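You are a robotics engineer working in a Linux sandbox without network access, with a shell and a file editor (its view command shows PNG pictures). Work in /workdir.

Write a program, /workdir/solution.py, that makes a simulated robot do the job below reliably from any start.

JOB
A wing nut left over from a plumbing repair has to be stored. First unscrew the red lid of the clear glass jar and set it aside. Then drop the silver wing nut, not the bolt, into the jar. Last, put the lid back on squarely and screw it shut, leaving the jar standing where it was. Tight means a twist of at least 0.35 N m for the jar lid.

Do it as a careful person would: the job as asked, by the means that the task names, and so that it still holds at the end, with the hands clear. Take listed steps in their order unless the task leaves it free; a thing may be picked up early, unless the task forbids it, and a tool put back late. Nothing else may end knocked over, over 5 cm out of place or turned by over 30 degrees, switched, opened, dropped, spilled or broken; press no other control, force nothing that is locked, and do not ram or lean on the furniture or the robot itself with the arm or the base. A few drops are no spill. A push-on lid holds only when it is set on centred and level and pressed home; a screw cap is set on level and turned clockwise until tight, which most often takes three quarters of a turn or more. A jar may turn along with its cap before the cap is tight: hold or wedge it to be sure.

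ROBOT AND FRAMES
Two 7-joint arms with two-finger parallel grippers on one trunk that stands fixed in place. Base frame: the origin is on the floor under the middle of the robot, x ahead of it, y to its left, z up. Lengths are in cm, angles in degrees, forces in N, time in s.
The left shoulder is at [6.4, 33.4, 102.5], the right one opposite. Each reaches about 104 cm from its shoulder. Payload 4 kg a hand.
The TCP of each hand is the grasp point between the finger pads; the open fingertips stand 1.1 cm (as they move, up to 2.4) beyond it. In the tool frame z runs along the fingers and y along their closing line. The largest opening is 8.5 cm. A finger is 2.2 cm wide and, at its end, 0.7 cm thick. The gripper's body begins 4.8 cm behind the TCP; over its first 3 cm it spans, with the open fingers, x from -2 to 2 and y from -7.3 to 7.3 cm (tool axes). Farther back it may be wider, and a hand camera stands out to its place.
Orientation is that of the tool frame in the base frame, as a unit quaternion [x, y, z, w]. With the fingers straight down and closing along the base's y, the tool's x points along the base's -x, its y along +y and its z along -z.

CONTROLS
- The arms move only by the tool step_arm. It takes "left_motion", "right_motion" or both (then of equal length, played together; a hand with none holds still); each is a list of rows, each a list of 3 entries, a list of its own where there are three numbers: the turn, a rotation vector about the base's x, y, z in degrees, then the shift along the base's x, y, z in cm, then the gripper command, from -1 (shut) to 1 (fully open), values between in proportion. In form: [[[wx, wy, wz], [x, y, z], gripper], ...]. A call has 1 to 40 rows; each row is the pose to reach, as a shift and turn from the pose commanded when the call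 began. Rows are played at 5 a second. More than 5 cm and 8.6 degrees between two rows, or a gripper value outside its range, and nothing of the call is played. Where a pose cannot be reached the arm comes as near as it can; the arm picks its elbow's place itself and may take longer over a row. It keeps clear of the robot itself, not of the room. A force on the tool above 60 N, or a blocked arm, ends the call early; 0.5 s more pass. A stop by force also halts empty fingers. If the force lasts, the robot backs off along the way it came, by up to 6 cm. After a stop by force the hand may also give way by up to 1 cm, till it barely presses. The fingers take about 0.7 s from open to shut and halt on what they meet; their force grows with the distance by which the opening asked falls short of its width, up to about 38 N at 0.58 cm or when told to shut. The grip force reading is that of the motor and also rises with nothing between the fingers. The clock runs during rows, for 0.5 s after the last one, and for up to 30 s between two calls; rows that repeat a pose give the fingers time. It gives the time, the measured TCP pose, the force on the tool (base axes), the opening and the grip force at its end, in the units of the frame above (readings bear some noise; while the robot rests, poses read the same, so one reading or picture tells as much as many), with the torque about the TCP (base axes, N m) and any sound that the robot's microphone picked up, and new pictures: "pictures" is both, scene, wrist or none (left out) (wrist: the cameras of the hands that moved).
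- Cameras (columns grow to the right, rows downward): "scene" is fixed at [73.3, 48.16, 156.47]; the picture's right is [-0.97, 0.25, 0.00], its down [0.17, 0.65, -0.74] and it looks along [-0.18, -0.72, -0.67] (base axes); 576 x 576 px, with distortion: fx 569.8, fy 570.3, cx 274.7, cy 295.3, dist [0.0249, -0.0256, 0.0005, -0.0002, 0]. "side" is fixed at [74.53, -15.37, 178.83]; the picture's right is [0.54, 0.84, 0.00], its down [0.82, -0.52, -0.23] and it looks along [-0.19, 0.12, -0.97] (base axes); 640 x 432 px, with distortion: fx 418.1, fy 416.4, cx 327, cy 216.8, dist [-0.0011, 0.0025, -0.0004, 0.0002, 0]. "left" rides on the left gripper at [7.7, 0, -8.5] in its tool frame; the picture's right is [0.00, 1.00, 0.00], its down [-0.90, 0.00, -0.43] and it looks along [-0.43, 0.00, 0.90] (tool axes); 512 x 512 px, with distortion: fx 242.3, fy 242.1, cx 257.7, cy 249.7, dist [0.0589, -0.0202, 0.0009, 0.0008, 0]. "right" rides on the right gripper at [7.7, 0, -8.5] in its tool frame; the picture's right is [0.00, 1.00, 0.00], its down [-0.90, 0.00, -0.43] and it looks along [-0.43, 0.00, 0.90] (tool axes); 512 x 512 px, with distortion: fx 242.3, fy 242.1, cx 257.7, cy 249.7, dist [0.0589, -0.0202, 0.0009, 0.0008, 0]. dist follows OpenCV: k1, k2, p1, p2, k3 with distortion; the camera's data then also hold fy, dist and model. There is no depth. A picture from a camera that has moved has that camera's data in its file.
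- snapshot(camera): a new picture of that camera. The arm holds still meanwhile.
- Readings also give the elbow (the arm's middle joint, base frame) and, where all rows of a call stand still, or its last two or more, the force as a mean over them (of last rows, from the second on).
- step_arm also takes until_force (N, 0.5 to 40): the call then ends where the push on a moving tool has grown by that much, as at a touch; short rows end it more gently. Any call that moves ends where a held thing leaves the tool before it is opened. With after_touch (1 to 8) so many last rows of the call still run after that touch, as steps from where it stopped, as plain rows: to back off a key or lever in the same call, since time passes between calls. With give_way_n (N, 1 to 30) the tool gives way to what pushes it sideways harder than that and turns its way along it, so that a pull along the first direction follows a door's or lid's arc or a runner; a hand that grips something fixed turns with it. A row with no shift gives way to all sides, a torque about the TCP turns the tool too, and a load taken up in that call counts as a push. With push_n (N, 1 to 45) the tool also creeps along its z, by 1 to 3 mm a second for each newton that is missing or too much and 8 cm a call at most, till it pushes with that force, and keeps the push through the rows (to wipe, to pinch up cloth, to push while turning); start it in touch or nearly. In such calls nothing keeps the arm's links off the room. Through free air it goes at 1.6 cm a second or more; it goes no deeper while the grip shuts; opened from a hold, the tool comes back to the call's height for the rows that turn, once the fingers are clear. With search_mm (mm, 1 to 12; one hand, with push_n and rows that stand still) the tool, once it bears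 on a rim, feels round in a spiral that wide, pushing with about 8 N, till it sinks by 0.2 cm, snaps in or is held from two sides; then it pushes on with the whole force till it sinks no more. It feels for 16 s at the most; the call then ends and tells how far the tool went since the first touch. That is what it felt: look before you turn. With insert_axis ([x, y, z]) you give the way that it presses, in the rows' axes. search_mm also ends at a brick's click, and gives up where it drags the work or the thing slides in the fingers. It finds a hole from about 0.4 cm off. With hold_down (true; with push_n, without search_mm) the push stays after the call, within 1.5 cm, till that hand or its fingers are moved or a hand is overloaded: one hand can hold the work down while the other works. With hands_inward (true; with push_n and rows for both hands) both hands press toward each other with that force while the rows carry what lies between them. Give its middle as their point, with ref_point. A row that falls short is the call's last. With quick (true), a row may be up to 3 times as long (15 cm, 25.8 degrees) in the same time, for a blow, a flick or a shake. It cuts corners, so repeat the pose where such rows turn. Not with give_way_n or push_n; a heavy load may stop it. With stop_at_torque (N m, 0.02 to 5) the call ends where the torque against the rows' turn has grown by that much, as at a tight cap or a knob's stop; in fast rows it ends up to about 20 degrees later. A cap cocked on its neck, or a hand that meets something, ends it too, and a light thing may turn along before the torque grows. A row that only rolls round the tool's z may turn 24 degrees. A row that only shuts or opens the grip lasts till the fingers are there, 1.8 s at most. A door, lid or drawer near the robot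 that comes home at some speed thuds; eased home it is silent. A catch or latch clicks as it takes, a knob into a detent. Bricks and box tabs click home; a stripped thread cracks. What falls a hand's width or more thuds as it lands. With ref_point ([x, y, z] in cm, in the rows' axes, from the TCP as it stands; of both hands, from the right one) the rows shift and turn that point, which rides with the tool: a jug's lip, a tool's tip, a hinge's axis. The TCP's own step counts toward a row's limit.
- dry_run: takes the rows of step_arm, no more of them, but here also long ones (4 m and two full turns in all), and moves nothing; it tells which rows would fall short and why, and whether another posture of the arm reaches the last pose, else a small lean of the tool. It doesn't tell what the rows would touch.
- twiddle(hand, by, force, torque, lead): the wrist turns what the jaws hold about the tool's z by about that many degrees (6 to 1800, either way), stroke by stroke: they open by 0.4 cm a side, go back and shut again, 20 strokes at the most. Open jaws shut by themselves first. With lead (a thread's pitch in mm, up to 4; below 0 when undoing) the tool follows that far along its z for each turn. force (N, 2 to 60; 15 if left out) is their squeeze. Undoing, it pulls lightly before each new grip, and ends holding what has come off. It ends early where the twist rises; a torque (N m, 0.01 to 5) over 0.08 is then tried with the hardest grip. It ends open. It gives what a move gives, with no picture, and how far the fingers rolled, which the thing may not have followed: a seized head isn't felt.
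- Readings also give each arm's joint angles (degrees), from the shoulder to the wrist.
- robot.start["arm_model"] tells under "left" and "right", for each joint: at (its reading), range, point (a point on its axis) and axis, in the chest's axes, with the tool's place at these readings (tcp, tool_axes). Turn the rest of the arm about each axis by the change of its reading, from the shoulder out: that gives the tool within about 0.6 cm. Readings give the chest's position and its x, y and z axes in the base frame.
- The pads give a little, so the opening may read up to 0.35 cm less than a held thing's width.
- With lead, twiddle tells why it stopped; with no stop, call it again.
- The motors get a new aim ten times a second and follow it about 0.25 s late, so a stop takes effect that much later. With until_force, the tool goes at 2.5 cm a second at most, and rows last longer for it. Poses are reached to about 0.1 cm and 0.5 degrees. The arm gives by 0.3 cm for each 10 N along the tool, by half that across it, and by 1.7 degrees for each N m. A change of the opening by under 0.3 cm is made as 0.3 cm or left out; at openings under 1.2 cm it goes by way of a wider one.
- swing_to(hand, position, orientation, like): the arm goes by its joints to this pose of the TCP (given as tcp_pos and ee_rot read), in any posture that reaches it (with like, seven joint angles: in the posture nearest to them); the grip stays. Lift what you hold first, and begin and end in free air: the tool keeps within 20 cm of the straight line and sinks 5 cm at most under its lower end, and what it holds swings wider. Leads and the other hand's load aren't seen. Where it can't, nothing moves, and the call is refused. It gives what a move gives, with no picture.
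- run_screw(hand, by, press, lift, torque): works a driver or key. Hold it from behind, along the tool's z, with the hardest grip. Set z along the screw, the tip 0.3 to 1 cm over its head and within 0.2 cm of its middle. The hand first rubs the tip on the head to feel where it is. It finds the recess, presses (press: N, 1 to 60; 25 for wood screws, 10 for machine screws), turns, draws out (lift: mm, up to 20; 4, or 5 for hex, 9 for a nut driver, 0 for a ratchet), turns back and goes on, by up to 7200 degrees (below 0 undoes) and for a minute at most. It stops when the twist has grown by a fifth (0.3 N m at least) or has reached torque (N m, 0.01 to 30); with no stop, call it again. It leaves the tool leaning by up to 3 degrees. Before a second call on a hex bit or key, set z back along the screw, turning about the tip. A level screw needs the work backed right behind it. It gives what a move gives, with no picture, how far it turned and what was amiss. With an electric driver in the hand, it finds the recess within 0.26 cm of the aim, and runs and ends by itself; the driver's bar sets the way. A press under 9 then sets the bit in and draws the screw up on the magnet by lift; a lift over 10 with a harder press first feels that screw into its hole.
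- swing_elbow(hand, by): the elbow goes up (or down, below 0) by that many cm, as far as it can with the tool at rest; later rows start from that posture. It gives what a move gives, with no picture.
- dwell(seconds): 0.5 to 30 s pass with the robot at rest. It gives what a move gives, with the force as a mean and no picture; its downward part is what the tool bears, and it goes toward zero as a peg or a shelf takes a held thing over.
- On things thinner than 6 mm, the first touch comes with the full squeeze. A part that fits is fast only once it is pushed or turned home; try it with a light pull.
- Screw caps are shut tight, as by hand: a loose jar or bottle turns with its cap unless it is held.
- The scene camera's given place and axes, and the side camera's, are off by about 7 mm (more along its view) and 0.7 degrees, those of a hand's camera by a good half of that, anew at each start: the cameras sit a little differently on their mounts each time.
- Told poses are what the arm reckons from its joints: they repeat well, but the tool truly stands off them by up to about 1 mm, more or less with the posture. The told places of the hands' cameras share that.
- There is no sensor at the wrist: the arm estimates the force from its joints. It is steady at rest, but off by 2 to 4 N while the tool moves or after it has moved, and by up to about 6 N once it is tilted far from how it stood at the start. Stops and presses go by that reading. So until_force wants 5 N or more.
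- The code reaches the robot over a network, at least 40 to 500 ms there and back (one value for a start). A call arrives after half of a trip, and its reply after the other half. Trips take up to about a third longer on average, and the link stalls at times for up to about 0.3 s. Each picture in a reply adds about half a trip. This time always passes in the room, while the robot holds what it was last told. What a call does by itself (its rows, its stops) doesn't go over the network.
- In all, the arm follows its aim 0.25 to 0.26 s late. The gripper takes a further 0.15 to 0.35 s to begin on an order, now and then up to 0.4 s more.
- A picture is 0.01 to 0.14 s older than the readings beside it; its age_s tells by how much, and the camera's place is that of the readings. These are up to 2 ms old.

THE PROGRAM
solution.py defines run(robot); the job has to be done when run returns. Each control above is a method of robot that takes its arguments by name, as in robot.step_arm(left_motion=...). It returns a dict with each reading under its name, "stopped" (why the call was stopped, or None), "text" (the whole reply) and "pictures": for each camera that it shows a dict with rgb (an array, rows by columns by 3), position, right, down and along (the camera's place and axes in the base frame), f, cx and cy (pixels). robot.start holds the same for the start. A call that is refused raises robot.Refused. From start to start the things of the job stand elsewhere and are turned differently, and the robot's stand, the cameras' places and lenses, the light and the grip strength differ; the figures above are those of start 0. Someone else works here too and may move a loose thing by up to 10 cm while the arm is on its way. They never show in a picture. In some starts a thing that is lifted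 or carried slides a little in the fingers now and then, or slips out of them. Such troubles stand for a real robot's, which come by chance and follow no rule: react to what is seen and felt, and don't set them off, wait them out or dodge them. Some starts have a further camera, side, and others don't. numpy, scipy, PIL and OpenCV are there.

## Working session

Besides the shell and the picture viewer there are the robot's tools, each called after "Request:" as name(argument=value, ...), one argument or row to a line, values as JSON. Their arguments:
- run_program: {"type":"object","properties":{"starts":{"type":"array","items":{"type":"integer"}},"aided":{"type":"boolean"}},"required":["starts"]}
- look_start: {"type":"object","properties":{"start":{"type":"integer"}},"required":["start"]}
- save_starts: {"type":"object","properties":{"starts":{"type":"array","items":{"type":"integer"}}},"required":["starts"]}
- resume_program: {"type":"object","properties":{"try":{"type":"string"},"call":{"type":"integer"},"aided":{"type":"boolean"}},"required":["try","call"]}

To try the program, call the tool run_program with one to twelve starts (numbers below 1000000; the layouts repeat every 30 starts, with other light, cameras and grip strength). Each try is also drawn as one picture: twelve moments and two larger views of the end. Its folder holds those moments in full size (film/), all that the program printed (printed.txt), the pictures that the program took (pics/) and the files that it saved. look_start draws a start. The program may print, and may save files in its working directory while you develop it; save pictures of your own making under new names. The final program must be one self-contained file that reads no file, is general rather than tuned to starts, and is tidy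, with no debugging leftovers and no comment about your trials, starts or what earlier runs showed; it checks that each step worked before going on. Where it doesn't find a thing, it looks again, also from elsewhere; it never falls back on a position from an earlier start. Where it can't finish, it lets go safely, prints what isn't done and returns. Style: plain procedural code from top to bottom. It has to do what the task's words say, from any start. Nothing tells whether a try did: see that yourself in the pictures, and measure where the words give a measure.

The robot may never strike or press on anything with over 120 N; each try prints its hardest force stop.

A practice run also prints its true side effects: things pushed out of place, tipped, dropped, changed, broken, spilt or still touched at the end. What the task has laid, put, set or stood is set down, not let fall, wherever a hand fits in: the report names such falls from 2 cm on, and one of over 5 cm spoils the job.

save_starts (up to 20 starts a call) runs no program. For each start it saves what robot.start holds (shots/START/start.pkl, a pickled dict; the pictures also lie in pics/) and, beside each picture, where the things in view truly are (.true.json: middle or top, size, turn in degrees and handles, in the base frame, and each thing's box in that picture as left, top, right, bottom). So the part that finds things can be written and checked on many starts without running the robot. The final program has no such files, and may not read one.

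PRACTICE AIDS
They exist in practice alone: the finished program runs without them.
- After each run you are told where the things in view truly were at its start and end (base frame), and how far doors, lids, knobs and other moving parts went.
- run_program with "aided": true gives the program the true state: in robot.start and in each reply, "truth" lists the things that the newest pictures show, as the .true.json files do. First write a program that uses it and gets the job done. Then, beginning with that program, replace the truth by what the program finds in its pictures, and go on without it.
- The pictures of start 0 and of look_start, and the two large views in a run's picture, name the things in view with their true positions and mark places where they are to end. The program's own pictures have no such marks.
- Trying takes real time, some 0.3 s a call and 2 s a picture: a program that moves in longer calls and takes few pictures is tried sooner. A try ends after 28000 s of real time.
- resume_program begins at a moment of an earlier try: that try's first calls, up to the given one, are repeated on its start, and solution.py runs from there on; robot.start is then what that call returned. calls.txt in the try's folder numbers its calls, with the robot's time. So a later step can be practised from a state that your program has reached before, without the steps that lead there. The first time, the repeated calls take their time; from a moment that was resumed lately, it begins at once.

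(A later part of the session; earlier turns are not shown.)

```bash
cd /workdir; cat src/a_head.py src/g_jar.py
```

```text
"""Store a wing nut in a screw-top glass jar.

The right hand holds the jar from the side, and brings it within reach of the left hand if need be.
The left hand unscrews the lid, sets it aside, fetches the nut and screws the lid back on.
Lengths are in cm, angles in degrees, forces in N and twists in N m, all in the base frame.
"""
import cv2
import numpy as np
from scipy.optimize import least_squares
from scipy.spatial.distance import cdist
from scipy.spatial.transform import Rotation

# Sizes of the things. A red collar stays on the jar's neck; with the lid on, the two look like one taller lid.
JAR_RADIUS, JAR_HEIGHT, CLOSED_HEIGHT = 3.6, 9.8, 10.1
LID_RADIUS, LID_HEIGHT, THREAD_PITCH = 3.0, 1.5, 0.3
COLLAR_RADIUS, COLLAR_LEVEL, LID_AND_COLLAR = 3.02, 8.45, 2.0
HUB_WIDTH, HUB_HEIGHT, HUB_RING = 1.2, 0.9, 0.47
BRUSH_HEIGHT = 7.8
# The cabinet's top, its distance from the walls behind it and to its right, and the ledge that overhangs it.
TOP_SIZE = np.array([42.0, 66.0])
BACK_GAP, SIDE_GAP, LEDGE_DEPTH, LEDGE_HEIGHT = 1.5, 15.0, 8.5, 38.0
# The robot.
SHOULDER = {"left": np.array([6.4, 33.4, 102.5]), "right": np.array([6.4, -33.4, 102.5])}
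UPPER_ARM, FOREARM, WRIST_LENGTH, LONGEST_SPAN = 42.1, 31.4, 30.9, 72.3
FULL_OPENING, CAMERA_PLACE = 8.5, [7.7, 0.0, -8.5]
# How the right hand holds the jar, and how high it carries it: just off the top, or clear of the small parts.
HOLD_HEIGHT, HOLD_TILT, HOLD_SIDE, LOW_LIFT, HIGH_LIFT = 5.2, 78.0, 15.0, 0.8, 2.8
# How the left hand works: its TCP over the lid, the angle of one stroke, its opening round the nut.
LID_GRIP, STROKE, NUT_OPENING = 0.5, 90.0, 4.5
TIGHT = 0.35

UP = np.array([0.0, 0.0, 1.0])
NO_BALLS = np.zeros((0, 4))

state = {}  # the robot: latest readings, grip commands, camera corrections and what the hands hold
world = {}  # what has been seen so far

def log(*words):  # DEV
    with open("log.txt", "a") as file: print(state["reading"]["time_s"], *[np.round(w, 2) if isinstance(w, (np.ndarray, float)) else w for w in words], file=file)  # DEV

def unit(vector):
    return np.asarray(vector, float) / np.linalg.norm(vector)


def heading(angle):
    return np.array([np.cos(np.radians(angle)), np.sin(np.radians(angle)), 0.0])


def bearing(vector):
    return float(np.degrees(np.arctan2(vector[1], vector[0])))


def about(axis, angle):
    return Rotation.from_rotvec(unit(axis) * np.radians(angle))


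def angle_between(a, b):
    return float(np.degrees(np.arccos(np.clip(unit(a) @ unit(b), -1, 1))))


def apart(a, b):
    """Horizontal distance."""
    return float(np.hypot(a[0] - b[0], a[1] - b[1]))


# ---------------------------------------------------------------- finding things

def overviews():
    """Poses of the left hand from which its camera takes in all that the arms can reach in front."""
    views = [(56, 4, 112, -8, 38), (56, -2, 110, -22, 52), (50, 12, 108, -10, 18), (52, 16, 112, 10, 45)]
    return [(np.array(view[:3], float), frame(*view[3:])) for view in views]


def survey(robot):
    """Find the jar, the top that it stands on and what else lies there."""
    if not swing(robot, "left", *overviews()[0], like=[32, 16, 0, 74, 9, 55, -24]):
        return False
    for view in overviews():
        move(robot, "left", *view)
        first = look(robot, "left")
        lid = spot_lid(first)
        if lid is not None:
            break
    else:
        return False
    low, high = find_top([first], lid - UP * CLOSED_HEIGHT)
    position = np.array([np.clip(low[0] + 4, 46, 68), np.clip((high[1] + lid[1]) / 2, -3, 25), lid[2] + 17])
    move(robot, "left", position, leaned(position, frame(-5, 30)))
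    pictures = [first, look(robot, "left")]
    fit = fit_red(pictures, lid, (3, 3, 0.01)) or fit_red(pictures[:1], lid, (3, 3, 0.01))
    foot = (fit[0] if fit else lid) - UP * CLOSED_HEIGHT
    world.update(jar=foot, table=foot[2])
    world["low"], world["high"] = find_top(pictures, foot)
    world["brush"] = np.vstack([find_brush(picture) for picture in pictures])
    for picture in pictures:
        note_parts(picture)
    for place in search_places():
        if world["parts"] and world["parts"][0]["promise"] > 0.33:
            break
        note_parts(look_down_on(robot, place, 20))
    log("survey jar", foot, "top", world["low"], world["high"], "parts", [(p["at"][:2].round(1), round(float(p["promise"]), 2)) for p in world["parts"]])  # DEV
    if not world["parts"]:
        return False
    world["nut"] = world["parts"][0]["at"]
    return True


def search_places():
    return [np.array([world["low"][0] + x, world["high"][1] - y, world["table"]]) for y in (11, 30, 46) for x in (8, 24)]


def find_jar(picture):
    """Foot of the jar, by its lid or, when it is open, by the red collar on its neck; None if it isn't seen."""
    if world["open"]:
        fit = fit_red([picture], spot_collar(picture), radius=COLLAR_RADIUS, height=0)
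        return fit and fit[0] - UP * COLLAR_LEVEL
    for guess in (spot_lid(picture, world["table"] + CLOSED_HEIGHT), world["jar"] + UP * CLOSED_HEIGHT):
        fit = guess is not None and fit_red([picture], guess, (3, 0.02 if picture["camera"] in state["true"] else 1, 0.01))
        if fit:
            return np.r_[fit[0][:2], world["table"]]
    return None


def see_jar(robot, hand):
    """Update the jar's place from a hand's camera; gives how far off it was, or infinity if it isn't seen at rest."""
    foot = at_rest(robot, lambda: find_jar(look(robot, hand)))
    log("see_jar", hand, foot, state.get("fit"))  # DEV
    if foot is None:
        return np.inf
    foot, world["jar"] = world["jar"], np.r_[foot[:2], world["table"]]
    return apart(foot, world["jar"])


def set_table(height):
    world["table"] = height
    world["jar"] = np.r_[world["jar"][:2], height]


# ---------------------------------------------------------------- holding and carrying the jar

def park_left(robot):
    position = np.array([min(world["low"][0], 48.0), 30.0, world["table"] + 26])
    return travel(robot, position, frame(0, 15))


def raise_right(robot):
    """Open the right hand and lift it off the jar."""
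    set_fingers(robot, "right", FULL_OPENING)
    state["holding"] = False
    position = pose("right")[0]
    move(robot, "right", np.r_[position[:2], max(position[2], world["table"] + HOLD_HEIGHT + 12)], step=2.0)


def withdraw_right(robot):
    """Take the right hand well away from the jar."""
    park_left(robot)
    raise_right(robot)
    move(robot, "right", np.array([60.0, -28.0, world["table"] + 32]), frame(0, HOLD_TILT))


def calibrate_right(robot, azimuth):
    """Find how the right camera sits on its mount, and the height of the top, by looking at the lid from three sides."""
    top = world["jar"] + UP * CLOSED_HEIGHT
    turns = [about(heading(azimuth), -28), about(heading(azimuth), 28), about(UP, -15 if azimuth > -25 else 15),
             Rotation.identity()]
    first = look(robot, "right")
    pictures = orbit(robot, "right", top, turns)
    before, after = find_jar(first), find_jar(pictures[-1])
    if before is None or after is None or apart(before, after) > 0.25:
        return False
    fit = fit_red(pictures, top, (3, 1.5, 0.01), calibrate="right")
    log("calibrate right", fit and fit[0], state["fit"])  # DEV
    if fit:
        state["true"].add("right")
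        world["jar"] = fit[0] - UP * CLOSED_HEIGHT
        set_table(world["jar"][2])
    return bool(fit)


def close_on_jar(robot):
    """Shut the right hand, which stands open round the jar."""
    foot = find_jar(look(robot, "right"))
    log("close_on_jar", foot, pose("right")[0], state.get("fit"))  # DEV
    if foot is None or apart(foot, pose("right")[0]) > 1.5:
        return False
    world["jar"] = np.r_[foot[:2], world["table"]]
    move(robot, "right", *hold_pose(world["jar"], world["side"]), step=0.5)
    state["holding"] = abs(set_fingers(robot, "right", 0) - 2 * JAR_RADIUS) < 0.55
    return state["holding"]


def seek_jar(robot):
    """Look for the jar with the left camera, from above its last place and then all over the top."""
    withdraw_right(robot)
    foot = find_jar(look_down_on(robot, world["jar"], 26))
    for view in overviews():
        if foot is None:
            travel(robot, *view)
            foot = find_jar(look(robot, "left"))
    log("seek_jar", foot)  # DEV
    if foot is not None:
        world["jar"] = np.r_[foot[:2], world["table"]]
    park_left(robot)


def take_jar(robot):
    """Lower the open right hand over the jar and grip it low on its wall."""
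    for extra_height in (0, 0, 3, 6) * 2:
        raise_right(robot)
        side = min(range(-60, 61, 5), key=lambda side: hold_cost(world["jar"], side) + abs(side - world["side"]) / 40)
        log("take_jar side", side, hold_cost(world["jar"], side))  # DEV
        position, rotation = hold_pose(world["jar"], side)
        move(robot, "right", position + (12 + extra_height) * UP - 4 * heading(side), rotation)
        off = see_jar(robot, "right")
        if np.isinf(off):
            seek_jar(robot)
        if off > 2 or not ("right" in state["true"] or calibrate_right(robot, side)):
            continue
        move(robot, "right", world["jar"] + UP * (HOLD_HEIGHT + 8), rotation)
        if see_jar(robot, "right") > 1.0:
            continue
        move(robot, "right", world["jar"] + UP * (HOLD_HEIGHT + 7), rotation)
        world["side"] = side
        if move(robot, "right", *hold_pose(world["jar"], side), step=0.5, until_force=9) and close_on_jar(robot):
            return True
    return False


def bring_jar(robot, goal, side):
    """Carry the jar low over the top to a place, stand it there and take a fresh hold of it."""
    for attempt in range(6):
        if not (state["holding"] or take_jar(robot)):
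            return False
        if apart(world["jar"], goal) < 1.0 and (attempt or abs(side - world["side"]) < 5):
            return True
        cost, way = choose_way(world["jar"], world["side"], np.r_[goal[:2], world["table"]], side)
        log("bring_jar", goal, side, cost, way)  # DEV
        if way is None:
            return False
        via, via_side, lift = way
        height = pose("right")[0][2] + lift
        for place, azimuth in ((pose("right")[0], world["side"]), (via, via_side), (goal, side)):
            if not move(robot, "right", np.r_[place[:2], height], frame(azimuth, HOLD_TILT), step=1.0, turn=4.0):
                break
        reached, rotation = pose("right")
        world.update(jar=np.r_[reached[:2], world["table"]], side=bearing(rotation.apply(UP)))
        move(robot, "right", world["jar"] + UP * (HOLD_HEIGHT - 0.5), step=0.3, until_force=6)
        set_fingers(robot, "right", FULL_OPENING)
        state["holding"] = False
        close_on_jar(robot)
    return False


def make_room(robot, target, keep_clear, lean=0):
    """Have the jar stand, held, where the left hand can work on it and get at a target."""
    if not (state["holding"] or take_jar(robot)):
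        return False
    spot = choose_work_spot(world["jar"], world["side"], target, keep_clear, lean)
    log("work spot", spot, state["work_cost"])  # DEV
    return spot is not None and bring_jar(robot, *spot)


def hold_jar(robot):
    park_left(robot)
    ready = [62, -15, world["table"] + 32], frame(25, HOLD_TILT)
    if not (swing(robot, "right", *ready, like=[12, 14, 0, 130, 15, -42, -10]) and take_jar(robot)):
        return False
    world["home"] = (world["jar"], world["side"])
    placed = make_room(robot, world["nut"], room_for_nut())
    world["work"] = (world["jar"], world["side"])
    return placed


def return_jar(robot):
    park_left(robot)
    if not bring_jar(robot, *world["home"]):
        return False
    raise_right(robot)
    move(robot, "right", pose("right")[0] + 8 * UP - 6 * heading(world["side"]))
    see_jar(robot, "right")
    return apart(world["jar"], world["home"][0]) < 2


def hover_over_jar(robot):
    position = world["jar"] + UP * (CLOSED_HEIGHT + 5.5)
    return travel(robot, position, leaned(position, frame(world["side"])))


# ---------------------------------------------------------------- picking low things up and laying them down

def tries_at(place):
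    """Azimuths of the grips that have been tried on the thing lying at this place."""
    return [azimuth for at, azimuth in world["tries"] if apart(at, place) < 1.5]


def reach_for(robot, middle, width, opened, long_way=None, lean=0):
    """Bring the open left hand over a low thing and give the grip to take it with.

    Where the jar or the right hand leaves no room, move those instead and give None. Where small parts seem to
    leave none, do without them in the next try: the fingers come down gently enough to stop on one.
    """
    tried = tries_at(middle)
    cost, grip = choose_pinch(middle, width, opened, left_obstacles(middle), long_way, tried)
    log("reach_for", middle, long_way, cost, grip, tried)  # DEV
    if state.pop("force room", False): cost = 50  # DEV
    if cost < 50 and len(tried) < 3 and state["holding"]:
        world["tries"].append((middle, grip[0]))
        set_fingers(robot, "left", opened)
        position, rotation = pinch_pose(middle, *grip, width)
        travel(robot, position + 4 * UP, leaned(position + 4 * UP, rotation))
        return grip
    world["tries"] = []
    cost, grip = choose_pinch(middle, width, opened, clutter(middle), long_way)
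    if cost < 50:
        park_left(robot)
        make_room(robot, middle, arm_balls("left", *pinch_pose(middle, *grip, width), opened), lean)
        hover_over_jar(robot)
        see_jar(robot, "left")
    else:
        world["parts"] = [part for part in world["parts"] if apart(part["middle"], middle) > 9]
    return None


def pinch(robot, middle, grip, width):
    """Go down round a low thing, shut the fingers and lift; notes where its middle and its axis are in the hand."""
    position, rotation = pinch_pose(middle, *grip, width)
    move(robot, "left", position + 2.5 * UP, rotation)
    if move(robot, "left", position, step=0.4, until_force=6):
        set_fingers(robot, "left", 0)
    move(robot, "left", position + 3 * UP, step=1.0)
    state["taken at"] = (position, rotation)
    state["in hand"] = (rotation.inv().apply(middle - position), rotation.inv().apply(UP))


def put_down(robot, position, rotation, load):
    """Lower what the left hand holds at a pose until it touches, let go and rise."""
    travel(robot, position + 2.5 * UP, leaned(position + 2.5 * UP, rotation), load)
    move(robot, "left", position - 0.8 * UP, rotation, step=0.3, until_force=6)
    set_fingers(robot, "left", opening("left") + 2.6)
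    move(robot, "left", position + 5 * UP, leaned(position + 5 * UP, rotation))
```

```bash
cd /workdir; cat src/e_model.py src/f_move.py
```

```text
# ---------------------------------------------------------------- reach and room: arms and things as balls

def frame(azimuth, tilt=0.0):
    """Tool orientation: fingers leaning from straight down towards the azimuth, camera on the upper side."""
    return Rotation.from_euler("ZYZ", [azimuth, 180 - tilt, 180], degrees=True)


def fingertip(width):
    """How far the fingertips stand beyond the TCP at this opening."""
    return float(np.interp(width, [1.2, 4.2, 6.1, FULL_OPENING], [2.4, 2.15, 1.8, 1.1]))


def wrist_and_elbow(hand, position, rotation):
    wrist = position - rotation.apply([0, 0, WRIST_LENGTH])
    span = wrist - SHOULDER[hand]
    length = np.linalg.norm(span)
    along = min((UPPER_ARM ** 2 - FOREARM ** 2 + length ** 2) / (2 * length), UPPER_ARM)
    upward = unit(UP - span * span[2] / length ** 2)
    return wrist, SHOULDER[hand] + span * along / length + upward * np.sqrt(UPPER_ARM ** 2 - along ** 2)


def spare_reach(hand, position, rotation):
    """Roughly how many cm a pose lies inside the arm's working range; negative outside it."""
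    wrist, elbow = wrist_and_elbow(hand, position, rotation)
    span = np.linalg.norm(wrist - SHOULDER[hand])
    bend = angle_between(wrist - elbow, rotation.apply(UP))
    return min(LONGEST_SPAN - span, span - 26, wrist[0] - 20, (114 - bend) / 2, (bend - 10) / 2)


def tipped(position, rotation, angle):
    """An orientation of the left hand with its fingers tipped away from the shoulder."""
    return about(np.cross(position - SHOULDER["left"], UP), angle) * rotation


def leaned(position, rotation):
    """The left hand's orientation, tipped just enough to reach a position with ease and to stay off the ledge."""
    best = (-np.inf, rotation)
    for angle in range(0, 61, 3):
        lean = tipped(position, rotation, angle)
        ease = min(spare_reach("left", position, lean), room(arm_balls("left", position, lean), NO_BALLS))
        if ease >= 1.0:
            return lean
        best = max(best, (ease, lean), key=lambda entry: entry[0])
    return best[1]


def balls_at(centres, radius):
    centres = np.reshape(centres, (-1, 3))
    return np.c_[centres, np.full(len(centres), radius)]


def arm_balls(hand, position, rotation, width=FULL_OPENING, load=NO_BALLS, elbow=None):
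    """The hand with its camera, its load (given in the tool's frame) and the forearm."""
    finger, knuckle, tip = width / 2 + 0.4, 3.0 + 0.26 * width, fingertip(width)
    half = [[0, finger, tip - 0.6, 1.0], [0, finger + 0.2, tip - 2.2, 1.2], [0, knuckle - 0.3, -3.6, 1.9],
            [0, knuckle, -6.6, 2.2], [0, 2.2, -7.6, 2.6], [-4.1, 1.2, -9.6, 1.4], [8.1, 0.7, -9.9, 2.1],
            [5.8, 2.6, -15.3, 2.4]]
    middle = [[4.6, 0, -11.2, 2.0], [0, 0, -11.5, 3.8]] + [[0, 0, z, 4.6] for z in (-16.5, -21, -26)]
    balls = np.vstack([half, np.multiply(half, [1, -1, 1, 1]), middle, load])
    balls[:, :3] = position + rotation.apply(balls[:, :3])
    wrist, likely_elbow = wrist_and_elbow(hand, position, rotation)
    return np.vstack([balls, np.linspace([*wrist, 5.0], [*(likely_elbow if elbow is None else elbow), 6.5], 7)])


def jar_balls(foot):
    return balls_at(foot + np.outer([1.5, 4.5, 7.3], UP), 3.9)


def lid_balls(top):
    return balls_at(np.vstack([rim(top, 2.3, count=10), top]) - UP * LID_HEIGHT / 2, 1.0)


def clutter(but=None):
    """All that lies on the top besides the jar, leaving out the small part (or the lid) at a given place."""
    things = [(part["at"], part["balls"]) for part in world["parts"]]
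    if world["lid"] is not None:
        things.append((world["lid"], lid_balls(world["lid"])))
    return np.vstack([world["brush"]] + [balls for at, balls in things if but is None or apart(at, but) > 1.5])


def room(balls, obstacles):
    """Smallest gap from some balls to the obstacles, the walls and the ledge."""
    x, y, z, radius = balls.T
    back, side = world["high"][0], world["low"][1]
    ledge = np.hypot(np.maximum(back - LEDGE_DEPTH - x, 0), np.maximum(world["table"] + LEDGE_HEIGHT - z, 0))
    gaps = np.min([back + BACK_GAP - x, y - side + SIDE_GAP, ledge], 0)
    if len(obstacles):
        gaps = np.minimum(gaps, (cdist(balls[:, :3], obstacles[:, :3]) - obstacles[:, 3]).min(1))
    return float((gaps - radius).min())


def edge_distance(place):
    return float(min((place[:2] - world["low"]).min(), (world["high"] - place[:2]).min()))


def between(start, end, count):
    """Poses on the straight way from one pose to another."""
    spin = (end[1] * start[1].inv()).as_rotvec()
    return [(start[0] + part * (end[0] - start[0]), Rotation.from_rotvec(part * spin) * start[1])
            for part in np.linspace(0, 1, count)]


# ---------------------------------------------------------------- choosing places and grips

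def lack(value, wanted, least):
    """A cost that is nil from the wanted value up, and prohibitive under the least."""
    return 3 * (max(wanted - value, 0) / (wanted - least)) ** 2 + 50 * (value < least)


def cheapest(options, further_cost):
    """The (cost, option) that is least once further_cost, which is slow to work out, has been added."""
    best = (np.inf, None)
    for cost, option in sorted(options, key=lambda entry: entry[0]):
        if cost >= min(best[0], 50):
            break
        cost += further_cost(*option)
        if cost < best[0]:
            best = (cost, option)
    return best


def hold_pose(foot, azimuth):
    return foot + UP * HOLD_HEIGHT, frame(azimuth, HOLD_TILT)


def holder_balls(foot, azimuth):
    return np.vstack([jar_balls(foot), arm_balls("right", *hold_pose(foot, azimuth))])


def hold_cost(foot, azimuth):
    position, rotation = hold_pose(foot, azimuth)
    spare = min(spare_reach("right", position + shift, rotation) for shift in (0, 12 * UP - 4 * heading(azimuth)))
    gap = room(arm_balls("right", position, rotation), clutter())
    return lack(spare, 6, 0) + lack(gap, 2.0, -0.3)


def choose_way(foot, azimuth, goal, goal_azimuth):
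    """Cost and (halfway place, azimuth there, lift) for carrying the jar round what is in the way, or else over it."""
    ends = [holder_balls(foot, azimuth), holder_balls(goal, goal_azimuth)]
    options = []
    for part in (0.5, 0.25, 0.75):
        for offset in range(-18, 19, 3):
            via = foot + part * (goal - foot) + offset * heading(bearing(goal - foot) + 90)
            side = azimuth + part * (goal_azimuth - azimuth)
            cost = lack(edge_distance(via) - JAR_RADIUS, 3, 1) + lack(spare_reach("right", *hold_pose(via, side)), 3, 0)
            cost += (apart(foot, via) + apart(via, goal) - apart(foot, goal)) / 15
            options += [(cost, (via, side, LOW_LIFT)), (cost + 6, (via, side, HIGH_LIFT))]

    def crowding(via, side, lift):
        obstacles = (clutter() if lift == LOW_LIFT else world["brush"]) - [0, 0, lift, 0]
        way = np.vstack([np.vstack(np.linspace(end, holder_balls(via, side), 10)) for end in ends])
        return lack(room(way, obstacles) - min(room(np.vstack(ends), obstacles), 1.8), 0, -1.3)

    return cheapest(options, crowding)


def pinch_pose(middle, azimuth, tilt, width):
    """Pose from which the fingers, shut to this width, take a low thing by their tips and just miss the top."""
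    rotation = frame(azimuth, tilt)
    position = middle - rotation.apply([-0.7 * min(tilt / 45, 1), 0, fingertip(width) - 0.4])
    position[2] = world["table"] + 0.3 - rotation.apply([-1.1, 0, fingertip(width)])[2]
    return position, rotation


def dip_pose(foot, side, off_centre=0.0):
    """Pose that has the left hand's shut fingertips, with the nut, just inside the jar's neck."""
    tips = foot + UP * (JAR_HEIGHT - 1.2)
    rotation = leaned(tips + 6 * UP, frame(side))
    return tips - rotation.apply([off_centre / 2, 0, fingertip(HUB_WIDTH)]), rotation


def choose_pinch(middle, width, opened, obstacles, long_way=None, failed=()):
    """Cost and (azimuth, tilt) of the best grip on a low thing, across its long way and unlike grips that failed."""
    outward = bearing(middle - SHOULDER["left"])
    options = []
    for azimuth in outward + np.arange(-90, 91, 10):
        skew = 0 if long_way is None else abs((azimuth - long_way + 90) % 180 - 90)
        cost = lack(-skew, -10, -60) + abs(azimuth - outward) / 180 + sum(abs(azimuth - old) < 15 for old in failed) / 2
        for tilt in range(0, 61, 5):
            position, rotation = pinch_pose(middle, azimuth, tilt, width)
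            spare = min(spare_reach("left", position + UP * lift, rotation) for lift in (0, 4))
            options.append((cost + lack(spare, 2, 0) + tilt / 30, (azimuth, tilt)))
    return cheapest(options, lambda azimuth, tilt: lack(
        room(arm_balls("left", *pinch_pose(middle, azimuth, tilt, width), opened), obstacles), 2.5, 0))


def free_spots(height, rim_radius, lean=0):
    """Places on the top with their costs, for the left hand to work on at this height and tipped by no more."""
    grid = level_grid(world["low"] + rim_radius + 1.2, world["high"], world["table"], 1.6).reshape(-1, 3)
    grid[:, 1] += world["high"][1] - rim_radius - 1.2 - grid[:, 1].max()
    return [(spot_cost(spot, height, rim_radius, lean), spot) for spot in grid]


def spot_cost(spot, height, rim_radius, lean):
    spare = spare_reach("left", spot + UP * height, tipped(spot, frame(0), lean))
    return lack(spare, 2.5, 0) + lack(edge_distance(spot) - rim_radius, 5, 1)


def choose_lid_spot(foot, obstacles, spots):
    """Cost and (place, hand's azimuth) for setting the lid aside while the jar stands at foot."""
    options = [(cost + apart(spot, foot) / 40 + lack(apart(spot, world["nut"]), 12, 6.5), (spot,))
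               for cost, spot in spots if cost < 50 and apart(spot, foot) > 8]
    yaws = {}

    def crowding(spot):
        top = spot + UP * LID_HEIGHT
        gap = min(room(lid_balls(top), obstacles), room(arm_balls("left", top + 12 * UP, frame(0)), NO_BALLS))
        if gap < 1:
            return 50
        cost, yaws[tuple(spot)] = min((lack(min(gap, room(arm_balls("left", top + 0.5 * UP, frame(yaw)), obstacles)), 4, 1)
                                       + abs(yaw) / 200, yaw) for yaw in range(-80, 81, 20))
        return cost

    cost, option = cheapest(options, crowding)
    return (cost, (option[0], yaws[tuple(option[0])])) if cost < 50 else (50, None)


def choose_work_spot(foot, azimuth, target, keep_clear, lean):
    """Where the jar is to stand, and from which side it is held, for the left hand to get at it and at a target.

    Work on the lid takes an upright hand; to drop the nut in, the hand may lean.
    """
    height = CLOSED_HEIGHT + 2.4
    lid_spots = free_spots(LID_HEIGHT + 1, LID_RADIUS)
    options = [(spot_cost(foot, height, JAR_RADIUS, lean) + lack(apart(foot, target), 15, 6), (foot, azimuth))]
    for cost, spot in free_spots(height, JAR_RADIUS, lean):
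        cost += 1.0 + apart(spot, foot) / 25 + lack(apart(spot, target), 15, 6)
        options += [(cost + abs(side - HOLD_SIDE) / 40, (spot, side)) for side in range(-30, 46, 15)]

    def crowding(spot, side):
        cost = hold_cost(spot, side) + lack(room(holder_balls(spot, side), keep_clear), 7, 0)
        above = spot + UP * (height + 4)
        cost += lack(room(arm_balls("left", above, tipped(above, frame(side), lean)), NO_BALLS), 5, 1)
        if spot is not foot:
            cost += lack(room(jar_balls(spot), clutter()), 3, 0.8)
        if cost < 50 and lean:
            dipped = arm_balls("left", *dip_pose(spot, side), HUB_WIDTH)
            cost += lack(room(dipped, arm_balls("right", *hold_pose(spot, side))), 1.5, 0)
        if cost < 50 and not world["open"]:
            obstacles = np.vstack([clutter(), holder_balls(spot, side) + [0, 0, 0, 0.6]])
            cost += max(choose_lid_spot(spot, obstacles, lid_spots)[0] - 1, 0)
        if cost < 50 and spot is not foot:
            cost += choose_way(foot, azimuth, spot, side)[0]
        return cost

    cost, option = cheapest(options, crowding)
    state["work_cost"] = cost  # DEV
    return option if cost < 50 else None


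def room_for_nut():
    """The core of the space that the left hand will need over the nut, whichever way that is turned."""
    position, outward = world["nut"] + UP, bearing(world["nut"] - SHOULDER["left"])
    hands = [arm_balls("left", position, leaned(position, frame(outward + turn)), NUT_OPENING) for turn in (-45, 45)]
    return np.vstack(hands) - [0, 0, 0, 4]


# ---------------------------------------------------------------- moving and looking

def pose(hand):
    reading = state["reading"]
    return np.array(reading[hand + "_tcp_pos"], float), Rotation.from_quat(reading[hand + "_ee_rot"])


def opening(hand):
    return state["reading"][hand + "_opening"]


def present_balls(hand):
    return arm_balls(hand, *pose(hand), opening(hand), elbow=state["reading"][hand + "_elbow"])


def look(robot, hand):
    arms = np.vstack([present_balls("left"), present_balls("right")])
    shot = robot.snapshot(camera=hand)
    if "truth" in shot: log("      truth", hand, [(t["name"][-3:], t["centre"], t.get("yaw"), t.get("tilt")) for t in shot["truth"] if t["name"] in ("glass jar", "jar lid", "wing nut")])  # DEV
    return dict(shot["pictures"][hand], camera=hand, arms=arms)


def wait(robot, seconds=0.5):
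    state["reading"] = robot.dwell(seconds=seconds)


def still(hand, count):
    return [[[0, 0, 0], [0, 0, 0], state["grip"][hand]]] * count


def play(robot, hand, rows, **options):
    state["reading"] = robot.step_arm(**{hand + "_motion": rows}, **options)
    return state["reading"]["stopped"]


def move(robot, hand, position, rotation=None, step=3.0, turn=8.0, **options):
    """Go straight to a pose; tells whether the hand got there without a stop."""
    start, start_rotation = pose(hand)
    shift = position - start
    spin = np.zeros(3) if rotation is None else (rotation * start_rotation.inv()).as_rotvec(degrees=True)
    count = int(np.clip(np.ceil(max(np.linalg.norm(shift) / step, np.linalg.norm(spin) / turn)), 1, 40))
    rows = [[(spin * part).tolist(), (shift * part).tolist(), state["grip"][hand]]
            for part in np.arange(1, count + 1) / count]
    stopped = play(robot, hand, rows, **options)
    r = state["reading"]; log("   move", hand, position, "miss", pose(hand)[0] - position, "F", r[hand + "_ft_force"], "Tz", r["left_torque"][2], r["right_torque"][2], "op", opening(hand), "J", np.round(r[hand + "_joint angles"]).astype(int), stopped or "", [l for l in r["text"].split("\n") if not l.startswith(("left", "right", "chest", "time", "truth"))] or "")  # DEV
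    return not stopped and np.linalg.norm(pose(hand)[0] - position) < 0.8


def set_fingers(robot, hand, width):
    """Open or shut the fingers; gives the opening that they end at."""
    state["grip"][hand] = float(np.clip(2 * width / FULL_OPENING - 1, -1, 1))
    play(robot, hand, still(hand, 2))
    log("   fingers", hand, width, opening(hand), state["reading"][hand + "_gripper_force"])  # DEV
    return opening(hand)


def swing(robot, hand, position, rotation, like):
    """Swing an arm into its working posture, farther out to its own side if need be."""
    for outward in (0, 6, 12):
        place = [position[0], position[1] + outward * np.sign(SHOULDER[hand][1]), position[2]]
        try:
            state["reading"] = robot.swing_to(hand=hand, position=[float(value) for value in place],
                                              orientation=rotation.as_quat().tolist(), like=like)
        except robot.Refused:
            continue
        log("   swing", hand, pose(hand)[0], np.round(state["reading"][hand + "_joint angles"]), state["reading"]["stopped"])  # DEV
        return True
    return False


def left_obstacles(but=None):
    return np.vstack([clutter(but), jar_balls(world["jar"]), present_balls("right")])


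def plan_travel(position, rotation, load=NO_BALLS):
    """Least gap on the left hand's way to above a pose, and the two ends of that way: the lowest one that is clear."""
    start, obstacles, ways = pose("left"), left_obstacles(), []
    lowest = max(start[0][2], position[2])
    for height in np.arange(lowest, max(world["table"] + 27, lowest + 1), 3.0):
        ends = [(np.r_[place[:2], height], turn) for place, turn in (start, (position, rotation))]
        ends = [(place, leaned(place, turn)) for place, turn in ends]
        steps = between(*ends, 4 + int(apart(start[0], position) / 2))
        gap = room(np.vstack([arm_balls("left", *step, opening("left"), load) for step in steps]), obstacles)
        if gap >= 2.5:
            return gap, ends
        ways.append((gap, ends))
    return max(ways, key=lambda way: round(way[0], 1))


def travel(robot, position, rotation, load=NO_BALLS):
    """Take the left hand up, across and down to a pose."""
    start = pose("left")
    if apart(start[0], position) < 1.0 and position[2] > start[0][2] - 0.3:
        move(robot, "left", position, leaned(position, start[1]))
        return move(robot, "left", position, rotation)
    gap, (rise, cross) = plan_travel(position, rotation, load)
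    log("   travel gap", gap, "height", rise[0][2])  # DEV
    if rise[0][2] > start[0][2] + 0.3:
        move(robot, "left", *rise)
    if cross[0][2] > position[2] + 0.3 and not move(robot, "left", *cross):
        return False
    return move(robot, "left", position, rotation)


def look_down_on(robot, place, height, turned=0):
    """Picture from the left camera straight above a place, with the TCP this high over the top and so far turned.

    Where there is no room for that, the picture is taken from where the hand is.
    """
    obstacles, outward = left_obstacles(), bearing(place - SHOULDER["left"])
    views = []
    for turn in range(-90, 91, 30):
        for tilt in range(15, 56, 10):
            for back, up in ((0, 0), (3, 0), (0, 6), (7, 6)):
                rotation = frame(outward + turn, tilt)
                position = place - rotation.apply(CAMERA_PLACE) - back * heading(outward)
                position[2] = world["table"] + height + up
                cost = abs(tilt - 22) / 40 + abs(turn - turned) / 90 + back / 4 + up / 6
                views.append((cost + lack(spare_reach("left", position, rotation), 1.5, 0), (position, rotation)))
    cost, view = cheapest(views, lambda *view: lack(room(arm_balls("left", *view), obstacles), 4, 0.5))
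    if cost < 50 and plan_travel(*view)[0] > 0:
        travel(robot, *view)
    else: log("no view", place, cost)  # DEV
    return look(robot, "left")


def at_rest(robot, measure):
    """Measure a place until two answers in a row agree; None if the thing isn't seen or keeps moving."""
    last = measure()
    for _ in range(10):
        if last is None:
            break
        wait(robot)
        now = measure()
        if now is not None and apart(now, last) < 0.1:
            return now
        last = now
    return None


def orbit(robot, hand, centre, turns):
    """Pictures of a point from the present pose swung round it by each of the turns."""
    position, rotation = pose(hand)
    pictures = []
    for turn in turns:
        place, swung = centre + turn.apply(position - centre), turn * rotation
        move(robot, hand, place, leaned(place, swung) if hand == "left" else swung)
        pictures.append(look(robot, hand))
    return pictures
```

```bash
cd /workdir; cat src/h_lid.py src/i_nut.py src/j_run.py; cat dev/m_force.py dev/build.sh
```

```text
# ---------------------------------------------------------------- taking the lid off and putting it on

def holds_lid():
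    return abs(opening("left") - 2 * LID_RADIUS + 0.1) < 0.45 and state["grip"]["left"] < 0


def lid_load():
    return lid_balls(UP * (LID_GRIP + LID_HEIGHT))


def feel_lid(robot):
    """Height of the top of the lid on the jar, felt with the shut fingertips; None if they meet nothing."""
    set_fingers(robot, "left", FULL_OPENING)
    hover_over_jar(robot)
    set_fingers(robot, "left", 0)
    touch = world["jar"] + UP * (CLOSED_HEIGHT + fingertip(0))
    move(robot, "left", touch + 1.8 * UP, leaned(touch + 1.8 * UP, frame(world["side"])))
    free = move(robot, "left", touch - 1.5 * UP, step=0.2, until_force=6)
    position, rotation = pose("left")
    hover_over_jar(robot)
    set_fingers(robot, "left", FULL_OPENING)
    log("feel_lid", free, (position + rotation.apply([0, 0, fingertip(0)]))[2])  # DEV
    return None if free else (position + rotation.apply([0, 0, fingertip(0)]))[2]


def calibrate_left(robot):
    """Feel how high the lid stands, then find how the left camera sits on its mount by looking from three sides."""
    hover_over_jar(robot)
    height = None if np.isinf(see_jar(robot, "left")) else feel_lid(robot)
    if height is None:
        return False
    set_table(height - CLOSED_HEIGHT)
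    top = world["jar"] + UP * CLOSED_HEIGHT
    pictures = orbit(robot, "left", top, [about(UP, angle) for angle in (45, 0, -45)])
    fit = fit_red(pictures, top, calibrate="left")
    log("calibrate left", fit and fit[0], state["fit"])  # DEV
    if fit:
        state["true"].add("left")
        world["jar"] = np.r_[fit[0][:2], world["table"]]
    return bool(fit)


def grip_lid(robot, top, yaw):
    """Turn the open fingers to a yaw round the lid on the jar, and shut them."""
    set_fingers(robot, "left", 7.6)
    move(robot, "left", top + UP * LID_GRIP, frame(yaw), turn=8.0)
    set_fingers(robot, "left", 0)
    return holds_lid()


def unscrew(robot):
    """Turn the lid by quarter turns until it lifts off."""
    top, side = world["jar"] + UP * CLOSED_HEIGHT, world["side"]
    move(robot, "left", top + UP * (LID_GRIP + 2), frame(side - STROKE / 2))
    if not move(robot, "left", top + UP * LID_GRIP, step=0.4, until_force=8):
        return False
    for stroke in range(1, 15):
        if not grip_lid(robot, top, side - STROKE / 2):
            return False
        top = top + UP * THREAD_PITCH * STROKE / 360 * (stroke <= 5)
        move(robot, "left", top + UP * LID_GRIP, frame(side + STROKE / 2), turn=5.0 if stroke == 1 else 7.5)
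        if stroke >= 4:
            if move(robot, "left", top + UP * (LID_GRIP + 1.5), step=0.25, until_force=9) and holds_lid():
                world["open"], state["taken at"] = True, (top + UP * LID_GRIP, pose("left")[1])
                return True
            move(robot, "left", top + UP * LID_GRIP, step=0.5)
    return False


def open_jar(robot):
    return any(calibrate_left(robot) for _ in range(3)) and unscrew(robot)


def find_lid(picture):
    """Middle of the lid's upper face as it lies on the top, or None."""
    for guess in (spot_lid(picture, world["table"] + LID_HEIGHT), world["lid"]):
        fit = guess is not None and fit_red([picture], guess, height=LID_HEIGHT)
        if fit:
            return fit[0]
    return None


def see_lid(robot):
    """Update the lid's place; gives how far off it was, or infinity if it isn't seen at rest."""
    top = at_rest(robot, lambda: find_lid(look(robot, "left")))
    log("see_lid", top, state.get("fit"))  # DEV
    if top is None:
        return np.inf
    top, world["lid"] = world["lid"], top
    return apart(top, world["lid"])


def locate_lid(robot):
    """Look for the lid on the top, first where it was last."""
    for place in [world["jar"] if world["lid"] is None else world["lid"]] + search_places():
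        top = find_lid(look_down_on(robot, place, 20))
        log("locate_lid", place, top, state.get("fit"))  # DEV
        if top is not None:
            world["lid"] = top
            return True
    return False


def set_lid_aside(robot):
    """Lay the lid on a free spot; should it fall back on the jar on the way, take it off again."""
    for _ in range(3):
        cost, choice = choose_lid_spot(world["jar"], left_obstacles(), free_spots(LID_HEIGHT + 1, LID_RADIUS))
        log("lid spot", cost, choice)  # DEV
        if choice is None:
            return False
        spot, yaw = choice
        put_down(robot, spot + UP * (LID_HEIGHT + LID_GRIP), frame(yaw), lid_load())
        world["lid"] = spot + UP * LID_HEIGHT
        if not np.isinf(see_lid(robot)):
            return True
        if feel_lid(robot) is None:
            return locate_lid(robot)
        world["lid"] = None
        if not unscrew(robot):
            return False
    return False


def take_lid(robot):
    """Pick the lid up from the top."""
    for _ in range(8):
        set_fingers(robot, "left", FULL_OPENING)
        if not locate_lid(robot):
            return False
        grip = reach_for(robot, world["lid"], 2 * LID_RADIUS, FULL_OPENING)
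        if grip is not None and see_lid(robot) < 1.0:
            pinch(robot, world["lid"], grip, 2 * LID_RADIUS)
            if holds_lid():
                world["lid"] = None
                return True
    return False


def held_lid(robot):
    """Middle of the held lid's upper face and its axis, in the tool's frame; None if it isn't seen there."""
    position, rotation = pose("left")
    top, axis = state["in hand"]
    fit = fit_red([look(robot, "left")], position + rotation.apply(top), (0.5, 0.5, 6.0), rotation.apply(axis),
                  height=LID_HEIGHT)
    log("held_lid", fit, state["fit"])  # DEV
    return fit and (rotation.inv().apply(fit[0] - position), rotation.inv().apply(fit[1]))


def lid_over(top, yaw):
    """The left hand's pose that has the held lid level, with the middle of its upper face at top."""
    offset, axis = state["in hand"]
    rotation = frame(yaw)
    rotation = Rotation.align_vectors([UP], [rotation.apply(axis)])[0] * rotation
    return top - rotation.apply(offset), rotation


def choose_lid_yaw(top):
    """The hand's azimuth from which the held lid is best set on the jar."""
    def cost(yaw):
        position, rotation = lid_over(top, yaw)
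        gap = room(arm_balls("left", position, rotation), present_balls("right"))
        spare = spare_reach("left", position + 2 * UP, rotation)
        return lack(spare, 0.5, -2) + lack(gap, 0.5, -2) + abs(yaw - world["side"] - STROKE / 2) / 90

    return min(range(-90, 91, 15), key=cost)


def put_lid_on(robot):
    """Set the held lid level on the neck, feeling for its seat if it lands on the rim."""
    top = world["jar"] + UP * CLOSED_HEIGHT
    yaw = choose_lid_yaw(top)
    position, rotation = lid_over(top + 3 * UP, yaw)
    travel(robot, position, leaned(position, rotation), lid_load())
    if not holds_lid():
        return
    state["in hand"] = held_lid(robot) or state["in hand"]
    move(robot, "left", *lid_over(top + 1.8 * UP, yaw))
    position, rotation = lid_over(top + THREAD_PITCH * UP, yaw)
    move(robot, "left", position - 0.5 * UP, rotation, step=0.15, until_force=6)
    log("lid contact", yaw, pose("left")[0] - position)  # DEV
    if pose("left")[0][2] > position[2] + 0.3:
        play(robot, "left", still("left", 10), push_n=6, search_mm=4, insert_axis=[0, 0, -1])
        log("lid search", pose("left")[0] - position, state["reading"]["stopped"])  # DEV


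def lid_stands_under(robot, excess):
    """Let go and feel whether the lid lies on the jar no more than this much higher than when it was shut."""
    height = feel_lid(robot)
    return height is not None and height < world["table"] + CLOSED_HEIGHT + excess


def twist():
    return state["reading"]["left_torque"][2]


def screw_shut(robot):
    """Turn the lid clockwise by quarter turns, and by small steps once it resists.

    Single readings of the twist are noisy, so it ends only when several have added up to well over tight.
    """
    top, side = world["jar"] + UP * (CLOSED_HEIGHT + THREAD_PITCH), world["side"]
    end, idle, surplus = frame(side - STROKE / 2), [twist()], 0.0
    move(robot, "left", top + UP * (LID_GRIP + 1), frame(side + STROKE / 2))
    for stroke in range(8):
        if not grip_lid(robot, top - UP * THREAD_PITCH * min(stroke * STROKE / 360, 1), side + STROKE / 2):
            return False
        if move(robot, "left", pose("left")[0], end, turn=5.0, push_n=5, stop_at_torque=0.4) and stroke < 2:
            idle.append(twist())
        log("stroke", stroke, "left over", np.degrees((pose("left")[1] * end.inv()).magnitude()), twist(), idle)  # DEV
        for _ in range(int(np.degrees((pose("left")[1] * end.inv()).magnitude()) / 3)):
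            move(robot, "left", pose("left")[0], about(UP, -3) * pose("left")[1])
            surplus = max(surplus + twist() - np.mean(idle) - TIGHT, 0.0)
            log("twist", twist() - np.mean(idle), state["reading"]["right_torque"][2])  # DEV
            if surplus > 1.1:
                return True
    return False


def close_jar(robot):
    if apart(world["jar"], world["work"][0]) > 1.0:
        park_left(robot)
        if not bring_jar(robot, *world["work"]):
            return False
    hover_over_jar(robot)
    see_jar(robot, "left")
    for _ in range(4):
        if not take_lid(robot):
            return False
        put_lid_on(robot)
        if lid_stands_under(robot, 0.55) and screw_shut(robot) and lid_stands_under(robot, 0.2):
            world["open"] = False
            return True
        if feel_lid(robot) is not None and not (unscrew(robot) and set_lid_aside(robot)):
            return False
    return False


# ---------------------------------------------------------------- the nut

def holds_nut():
    return 0.5 < opening("left") < 2.2 and state["grip"]["left"] < -0.9


def nut_load():
    return balls_at(UP * 2.0, 2.0)


def spot_nut(picture):
    """Middle and long way of the nut if this picture shows it closely enough to tell it from the bolt, or None."""
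    note_parts(picture)
    camera = mount(picture)[0]
    for place in [world["nut"]] + [part["at"] for part in world["parts"]]:
        hub = find_hub(picture, place) if apart(place, camera) < 18 and edge_distance(place) > 0 else None
        if hub is not None:
            world["others"] = [part["middle"] for part in world["parts"] if apart(part["middle"], hub) > 3]
            return hub, wing_direction(picture, hub)
    for part in unknown_parts():
        nut = find_fallen_nut(picture, part["middle"]) if apart(part["middle"], camera) < 18 else None
        if nut is not None and part["promise"] > 0.22:
            return nut
    return None


def unknown_parts():
    """The small parts, except those that lay there already when the nut was seen elsewhere."""
    return [part for part in world["parts"] if all(apart(part["middle"], other) > 1.5 for other in world["others"])]


def find_nut(robot):
    """Look from straight above at the likely places in turn; gives the bearing of the nut's long way, or None."""
    for turned in (0, 60, -60):
        visited = []
        for _ in range(14):
            places = [world["nut"]] + [part["middle"] for part in unknown_parts()] + search_places()
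            places = [place for place in places if all(apart(place, old) > 2 for old in visited)]
            if not places:
                break
            visited.append(places[0])
            nut = spot_nut(look_down_on(robot, places[0], 11, turned))
            log("find_nut", places[0], nut, state.get("hub"), state.get("fallen", ())[:3], [(p["middle"][:2].round(), round(float(p["promise"]), 2)) for p in world["parts"]])  # DEV
            if state.get("force hidden") and state["holding"] and not turned: nut = None  # DEV
            if nut is not None:
                world["nut"] = nut[0]
                if any(apart(nut[0], place) <= 2 for place in visited):
                    return nut[1]
        if state["holding"]:
            state.pop("force hidden", None)  # DEV
            withdraw_right(robot)
    return None


def take_nut(robot, long_way):
    """Pinch the nut across its long way, unless it is gone when the hand gets there; tells whether the hand has it."""
    nut = world["nut"]
    grip = reach_for(robot, nut, HUB_WIDTH, NUT_OPENING, long_way, lean=25)
    if grip is None:
        return False
    note_parts(look(robot, "left"))
    rest = [part for part in world["parts"] if apart(part["middle"], nut) > 1.8]
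    log("hover", len(rest) < len(world["parts"]))  # DEV
    if len(rest) == len(world["parts"]) and len(tries_at(nut)) == 1:
        return False
    pinch(robot, nut, grip, HUB_WIDTH)
    log("pinched", opening("left"))  # DEV
    if holds_nut():
        world["parts"] = rest
    return holds_nut()


def drop_nut(robot):
    """Dip the nut into the jar's neck and let it go; if it meets the rim instead, lay it back."""
    position, rotation = dip_pose(world["jar"], world["side"], state["in hand"][0][0])
    travel(robot, position + 3.7 * UP, rotation, nut_load())
    log("over the jar", opening("left"))  # DEV
    if holds_nut() and move(robot, "left", position, rotation, step=0.4, until_force=6):
        set_fingers(robot, "left", opening("left") + 0.8)
        wait(robot)
    elif holds_nut():
        put_down(robot, *state["taken at"], nut_load())
    hover_over_jar(robot)


def jar_bottom(robot):
    """Fine detail on the jar's bottom, seen down through its neck."""
    set_fingers(robot, "left", FULL_OPENING)
    picture = look_down_on(robot, world["jar"], 15)
    offsets = level_grid((-5, -5), (5, 5), HUB_HEIGHT, 0.15)
    image, seen = from_above(picture, world["jar"] + offsets)
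    inside = seen & (np.linalg.norm(offsets[..., :2], axis=-1) < 3.0) & ~grow(red_mask(image), 4)
    return fine_detail(np.log(image.astype(np.float32) + 8), inside)


def store_nut(robot):
    """Fetch the nut and drop it in, until something new is seen on the jar's bottom."""
    for _ in range(10):
        empty = jar_bottom(robot)
        long_way = find_nut(robot)
        if long_way is None:
            return False
        if take_nut(robot, long_way):
            drop_nut(robot)
            change = (jar_bottom(robot) - empty).max()
            log("nut_in_jar", float(change), float(empty.max()))  # DEV
            if change > 0.07:
                return True
    return False


# ---------------------------------------------------------------- the job

def let_go(robot):
    """Put back what the left hand holds, stand the jar in its place if possible, and take both hands away."""
    if "taken at" in state and (holds_lid() or holds_nut()):
        put_down(robot, *state["taken at"], lid_load())
    set_fingers(robot, "left", FULL_OPENING)
    if "home" in world and not return_jar(robot):
        raise_right(robot)


def attempt(step, robot):
    try:
        return step(robot)
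    except robot.Refused as refusal:
        print("The robot refused a move:", refusal)
        return False


def run(robot):
    state.update(reading=robot.start, grip={"left": 1.0, "right": 1.0}, holding=False, true=set(),
                 correction={"left": np.zeros(6), "right": np.zeros(6)})
    world.update(lid=None, open=False, side=HOLD_SIDE, brush=NO_BALLS, parts=[], others=[], tries=[])
    if "RESUME" in globals(): RESUME(robot)  # DEV
    steps = [(survey, "find the jar and the nut"), (hold_jar, "take hold of the jar"), (open_jar, "unscrew the lid"),
             (set_lid_aside, "set the lid aside"), (store_nut, "drop the nut into the jar"),
             (close_jar, "screw the lid back on"), (return_jar, "stand the jar where it was")]
    for index, (step, name) in enumerate(steps):
        if index < state.get("first", 0): continue  # DEV
        log("STEP", name); import pickle; pickle.dump((dict(state, reading=state["reading"]["time_s"]), world), open(f"step{index}.pkl", "wb"))  # DEV
        if "HOOK" in globals(): HOOK(robot, index)  # DEV
        if not attempt(step, robot):
            print("Not done:", "; ".join(name for _, name in steps[index:]))
            attempt(let_go, robot)
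            return
    print("Done: the nut is in the jar, and the jar is shut and in its place.")


def HOOK(robot, index):
    global choose_work_spot
    rng = np.random.default_rng(int(abs(robot.start["left_tcp_pos"][0]) * 100))
    if index == 1:
        while True:
            p = world["jar"] + rng.uniform(7, 10) * heading(rng.uniform(0, 360))
            if edge_distance(p) > 4: break
        log("fake jar", p - world["jar"]); world["jar"] = p
    if index == 4:
        state["force room"] = True
        plain = choose_work_spot
        def choose_work_spot(foot, azimuth, target, keep_clear, lean):
            return plain(foot, azimuth, target, np.vstack([keep_clear, [[*(foot + UP * 4), 1.5]]]), lean) or plain(foot, azimuth, target, keep_clear, lean)
#!/bin/bash
# usage: build.sh [dev_main.py]   (no argument: the final program)
cd /workdir
if [ "$1" = final ]; then cat src/*.py | grep -v '# DEV' > solution.py
elif [ -n "$1" ]; then cat src/*.py "$1" > solution.py
else cat src/*.py > solution.py; fi
python3 -m py_compile solution.py && wc -l solution.py
```

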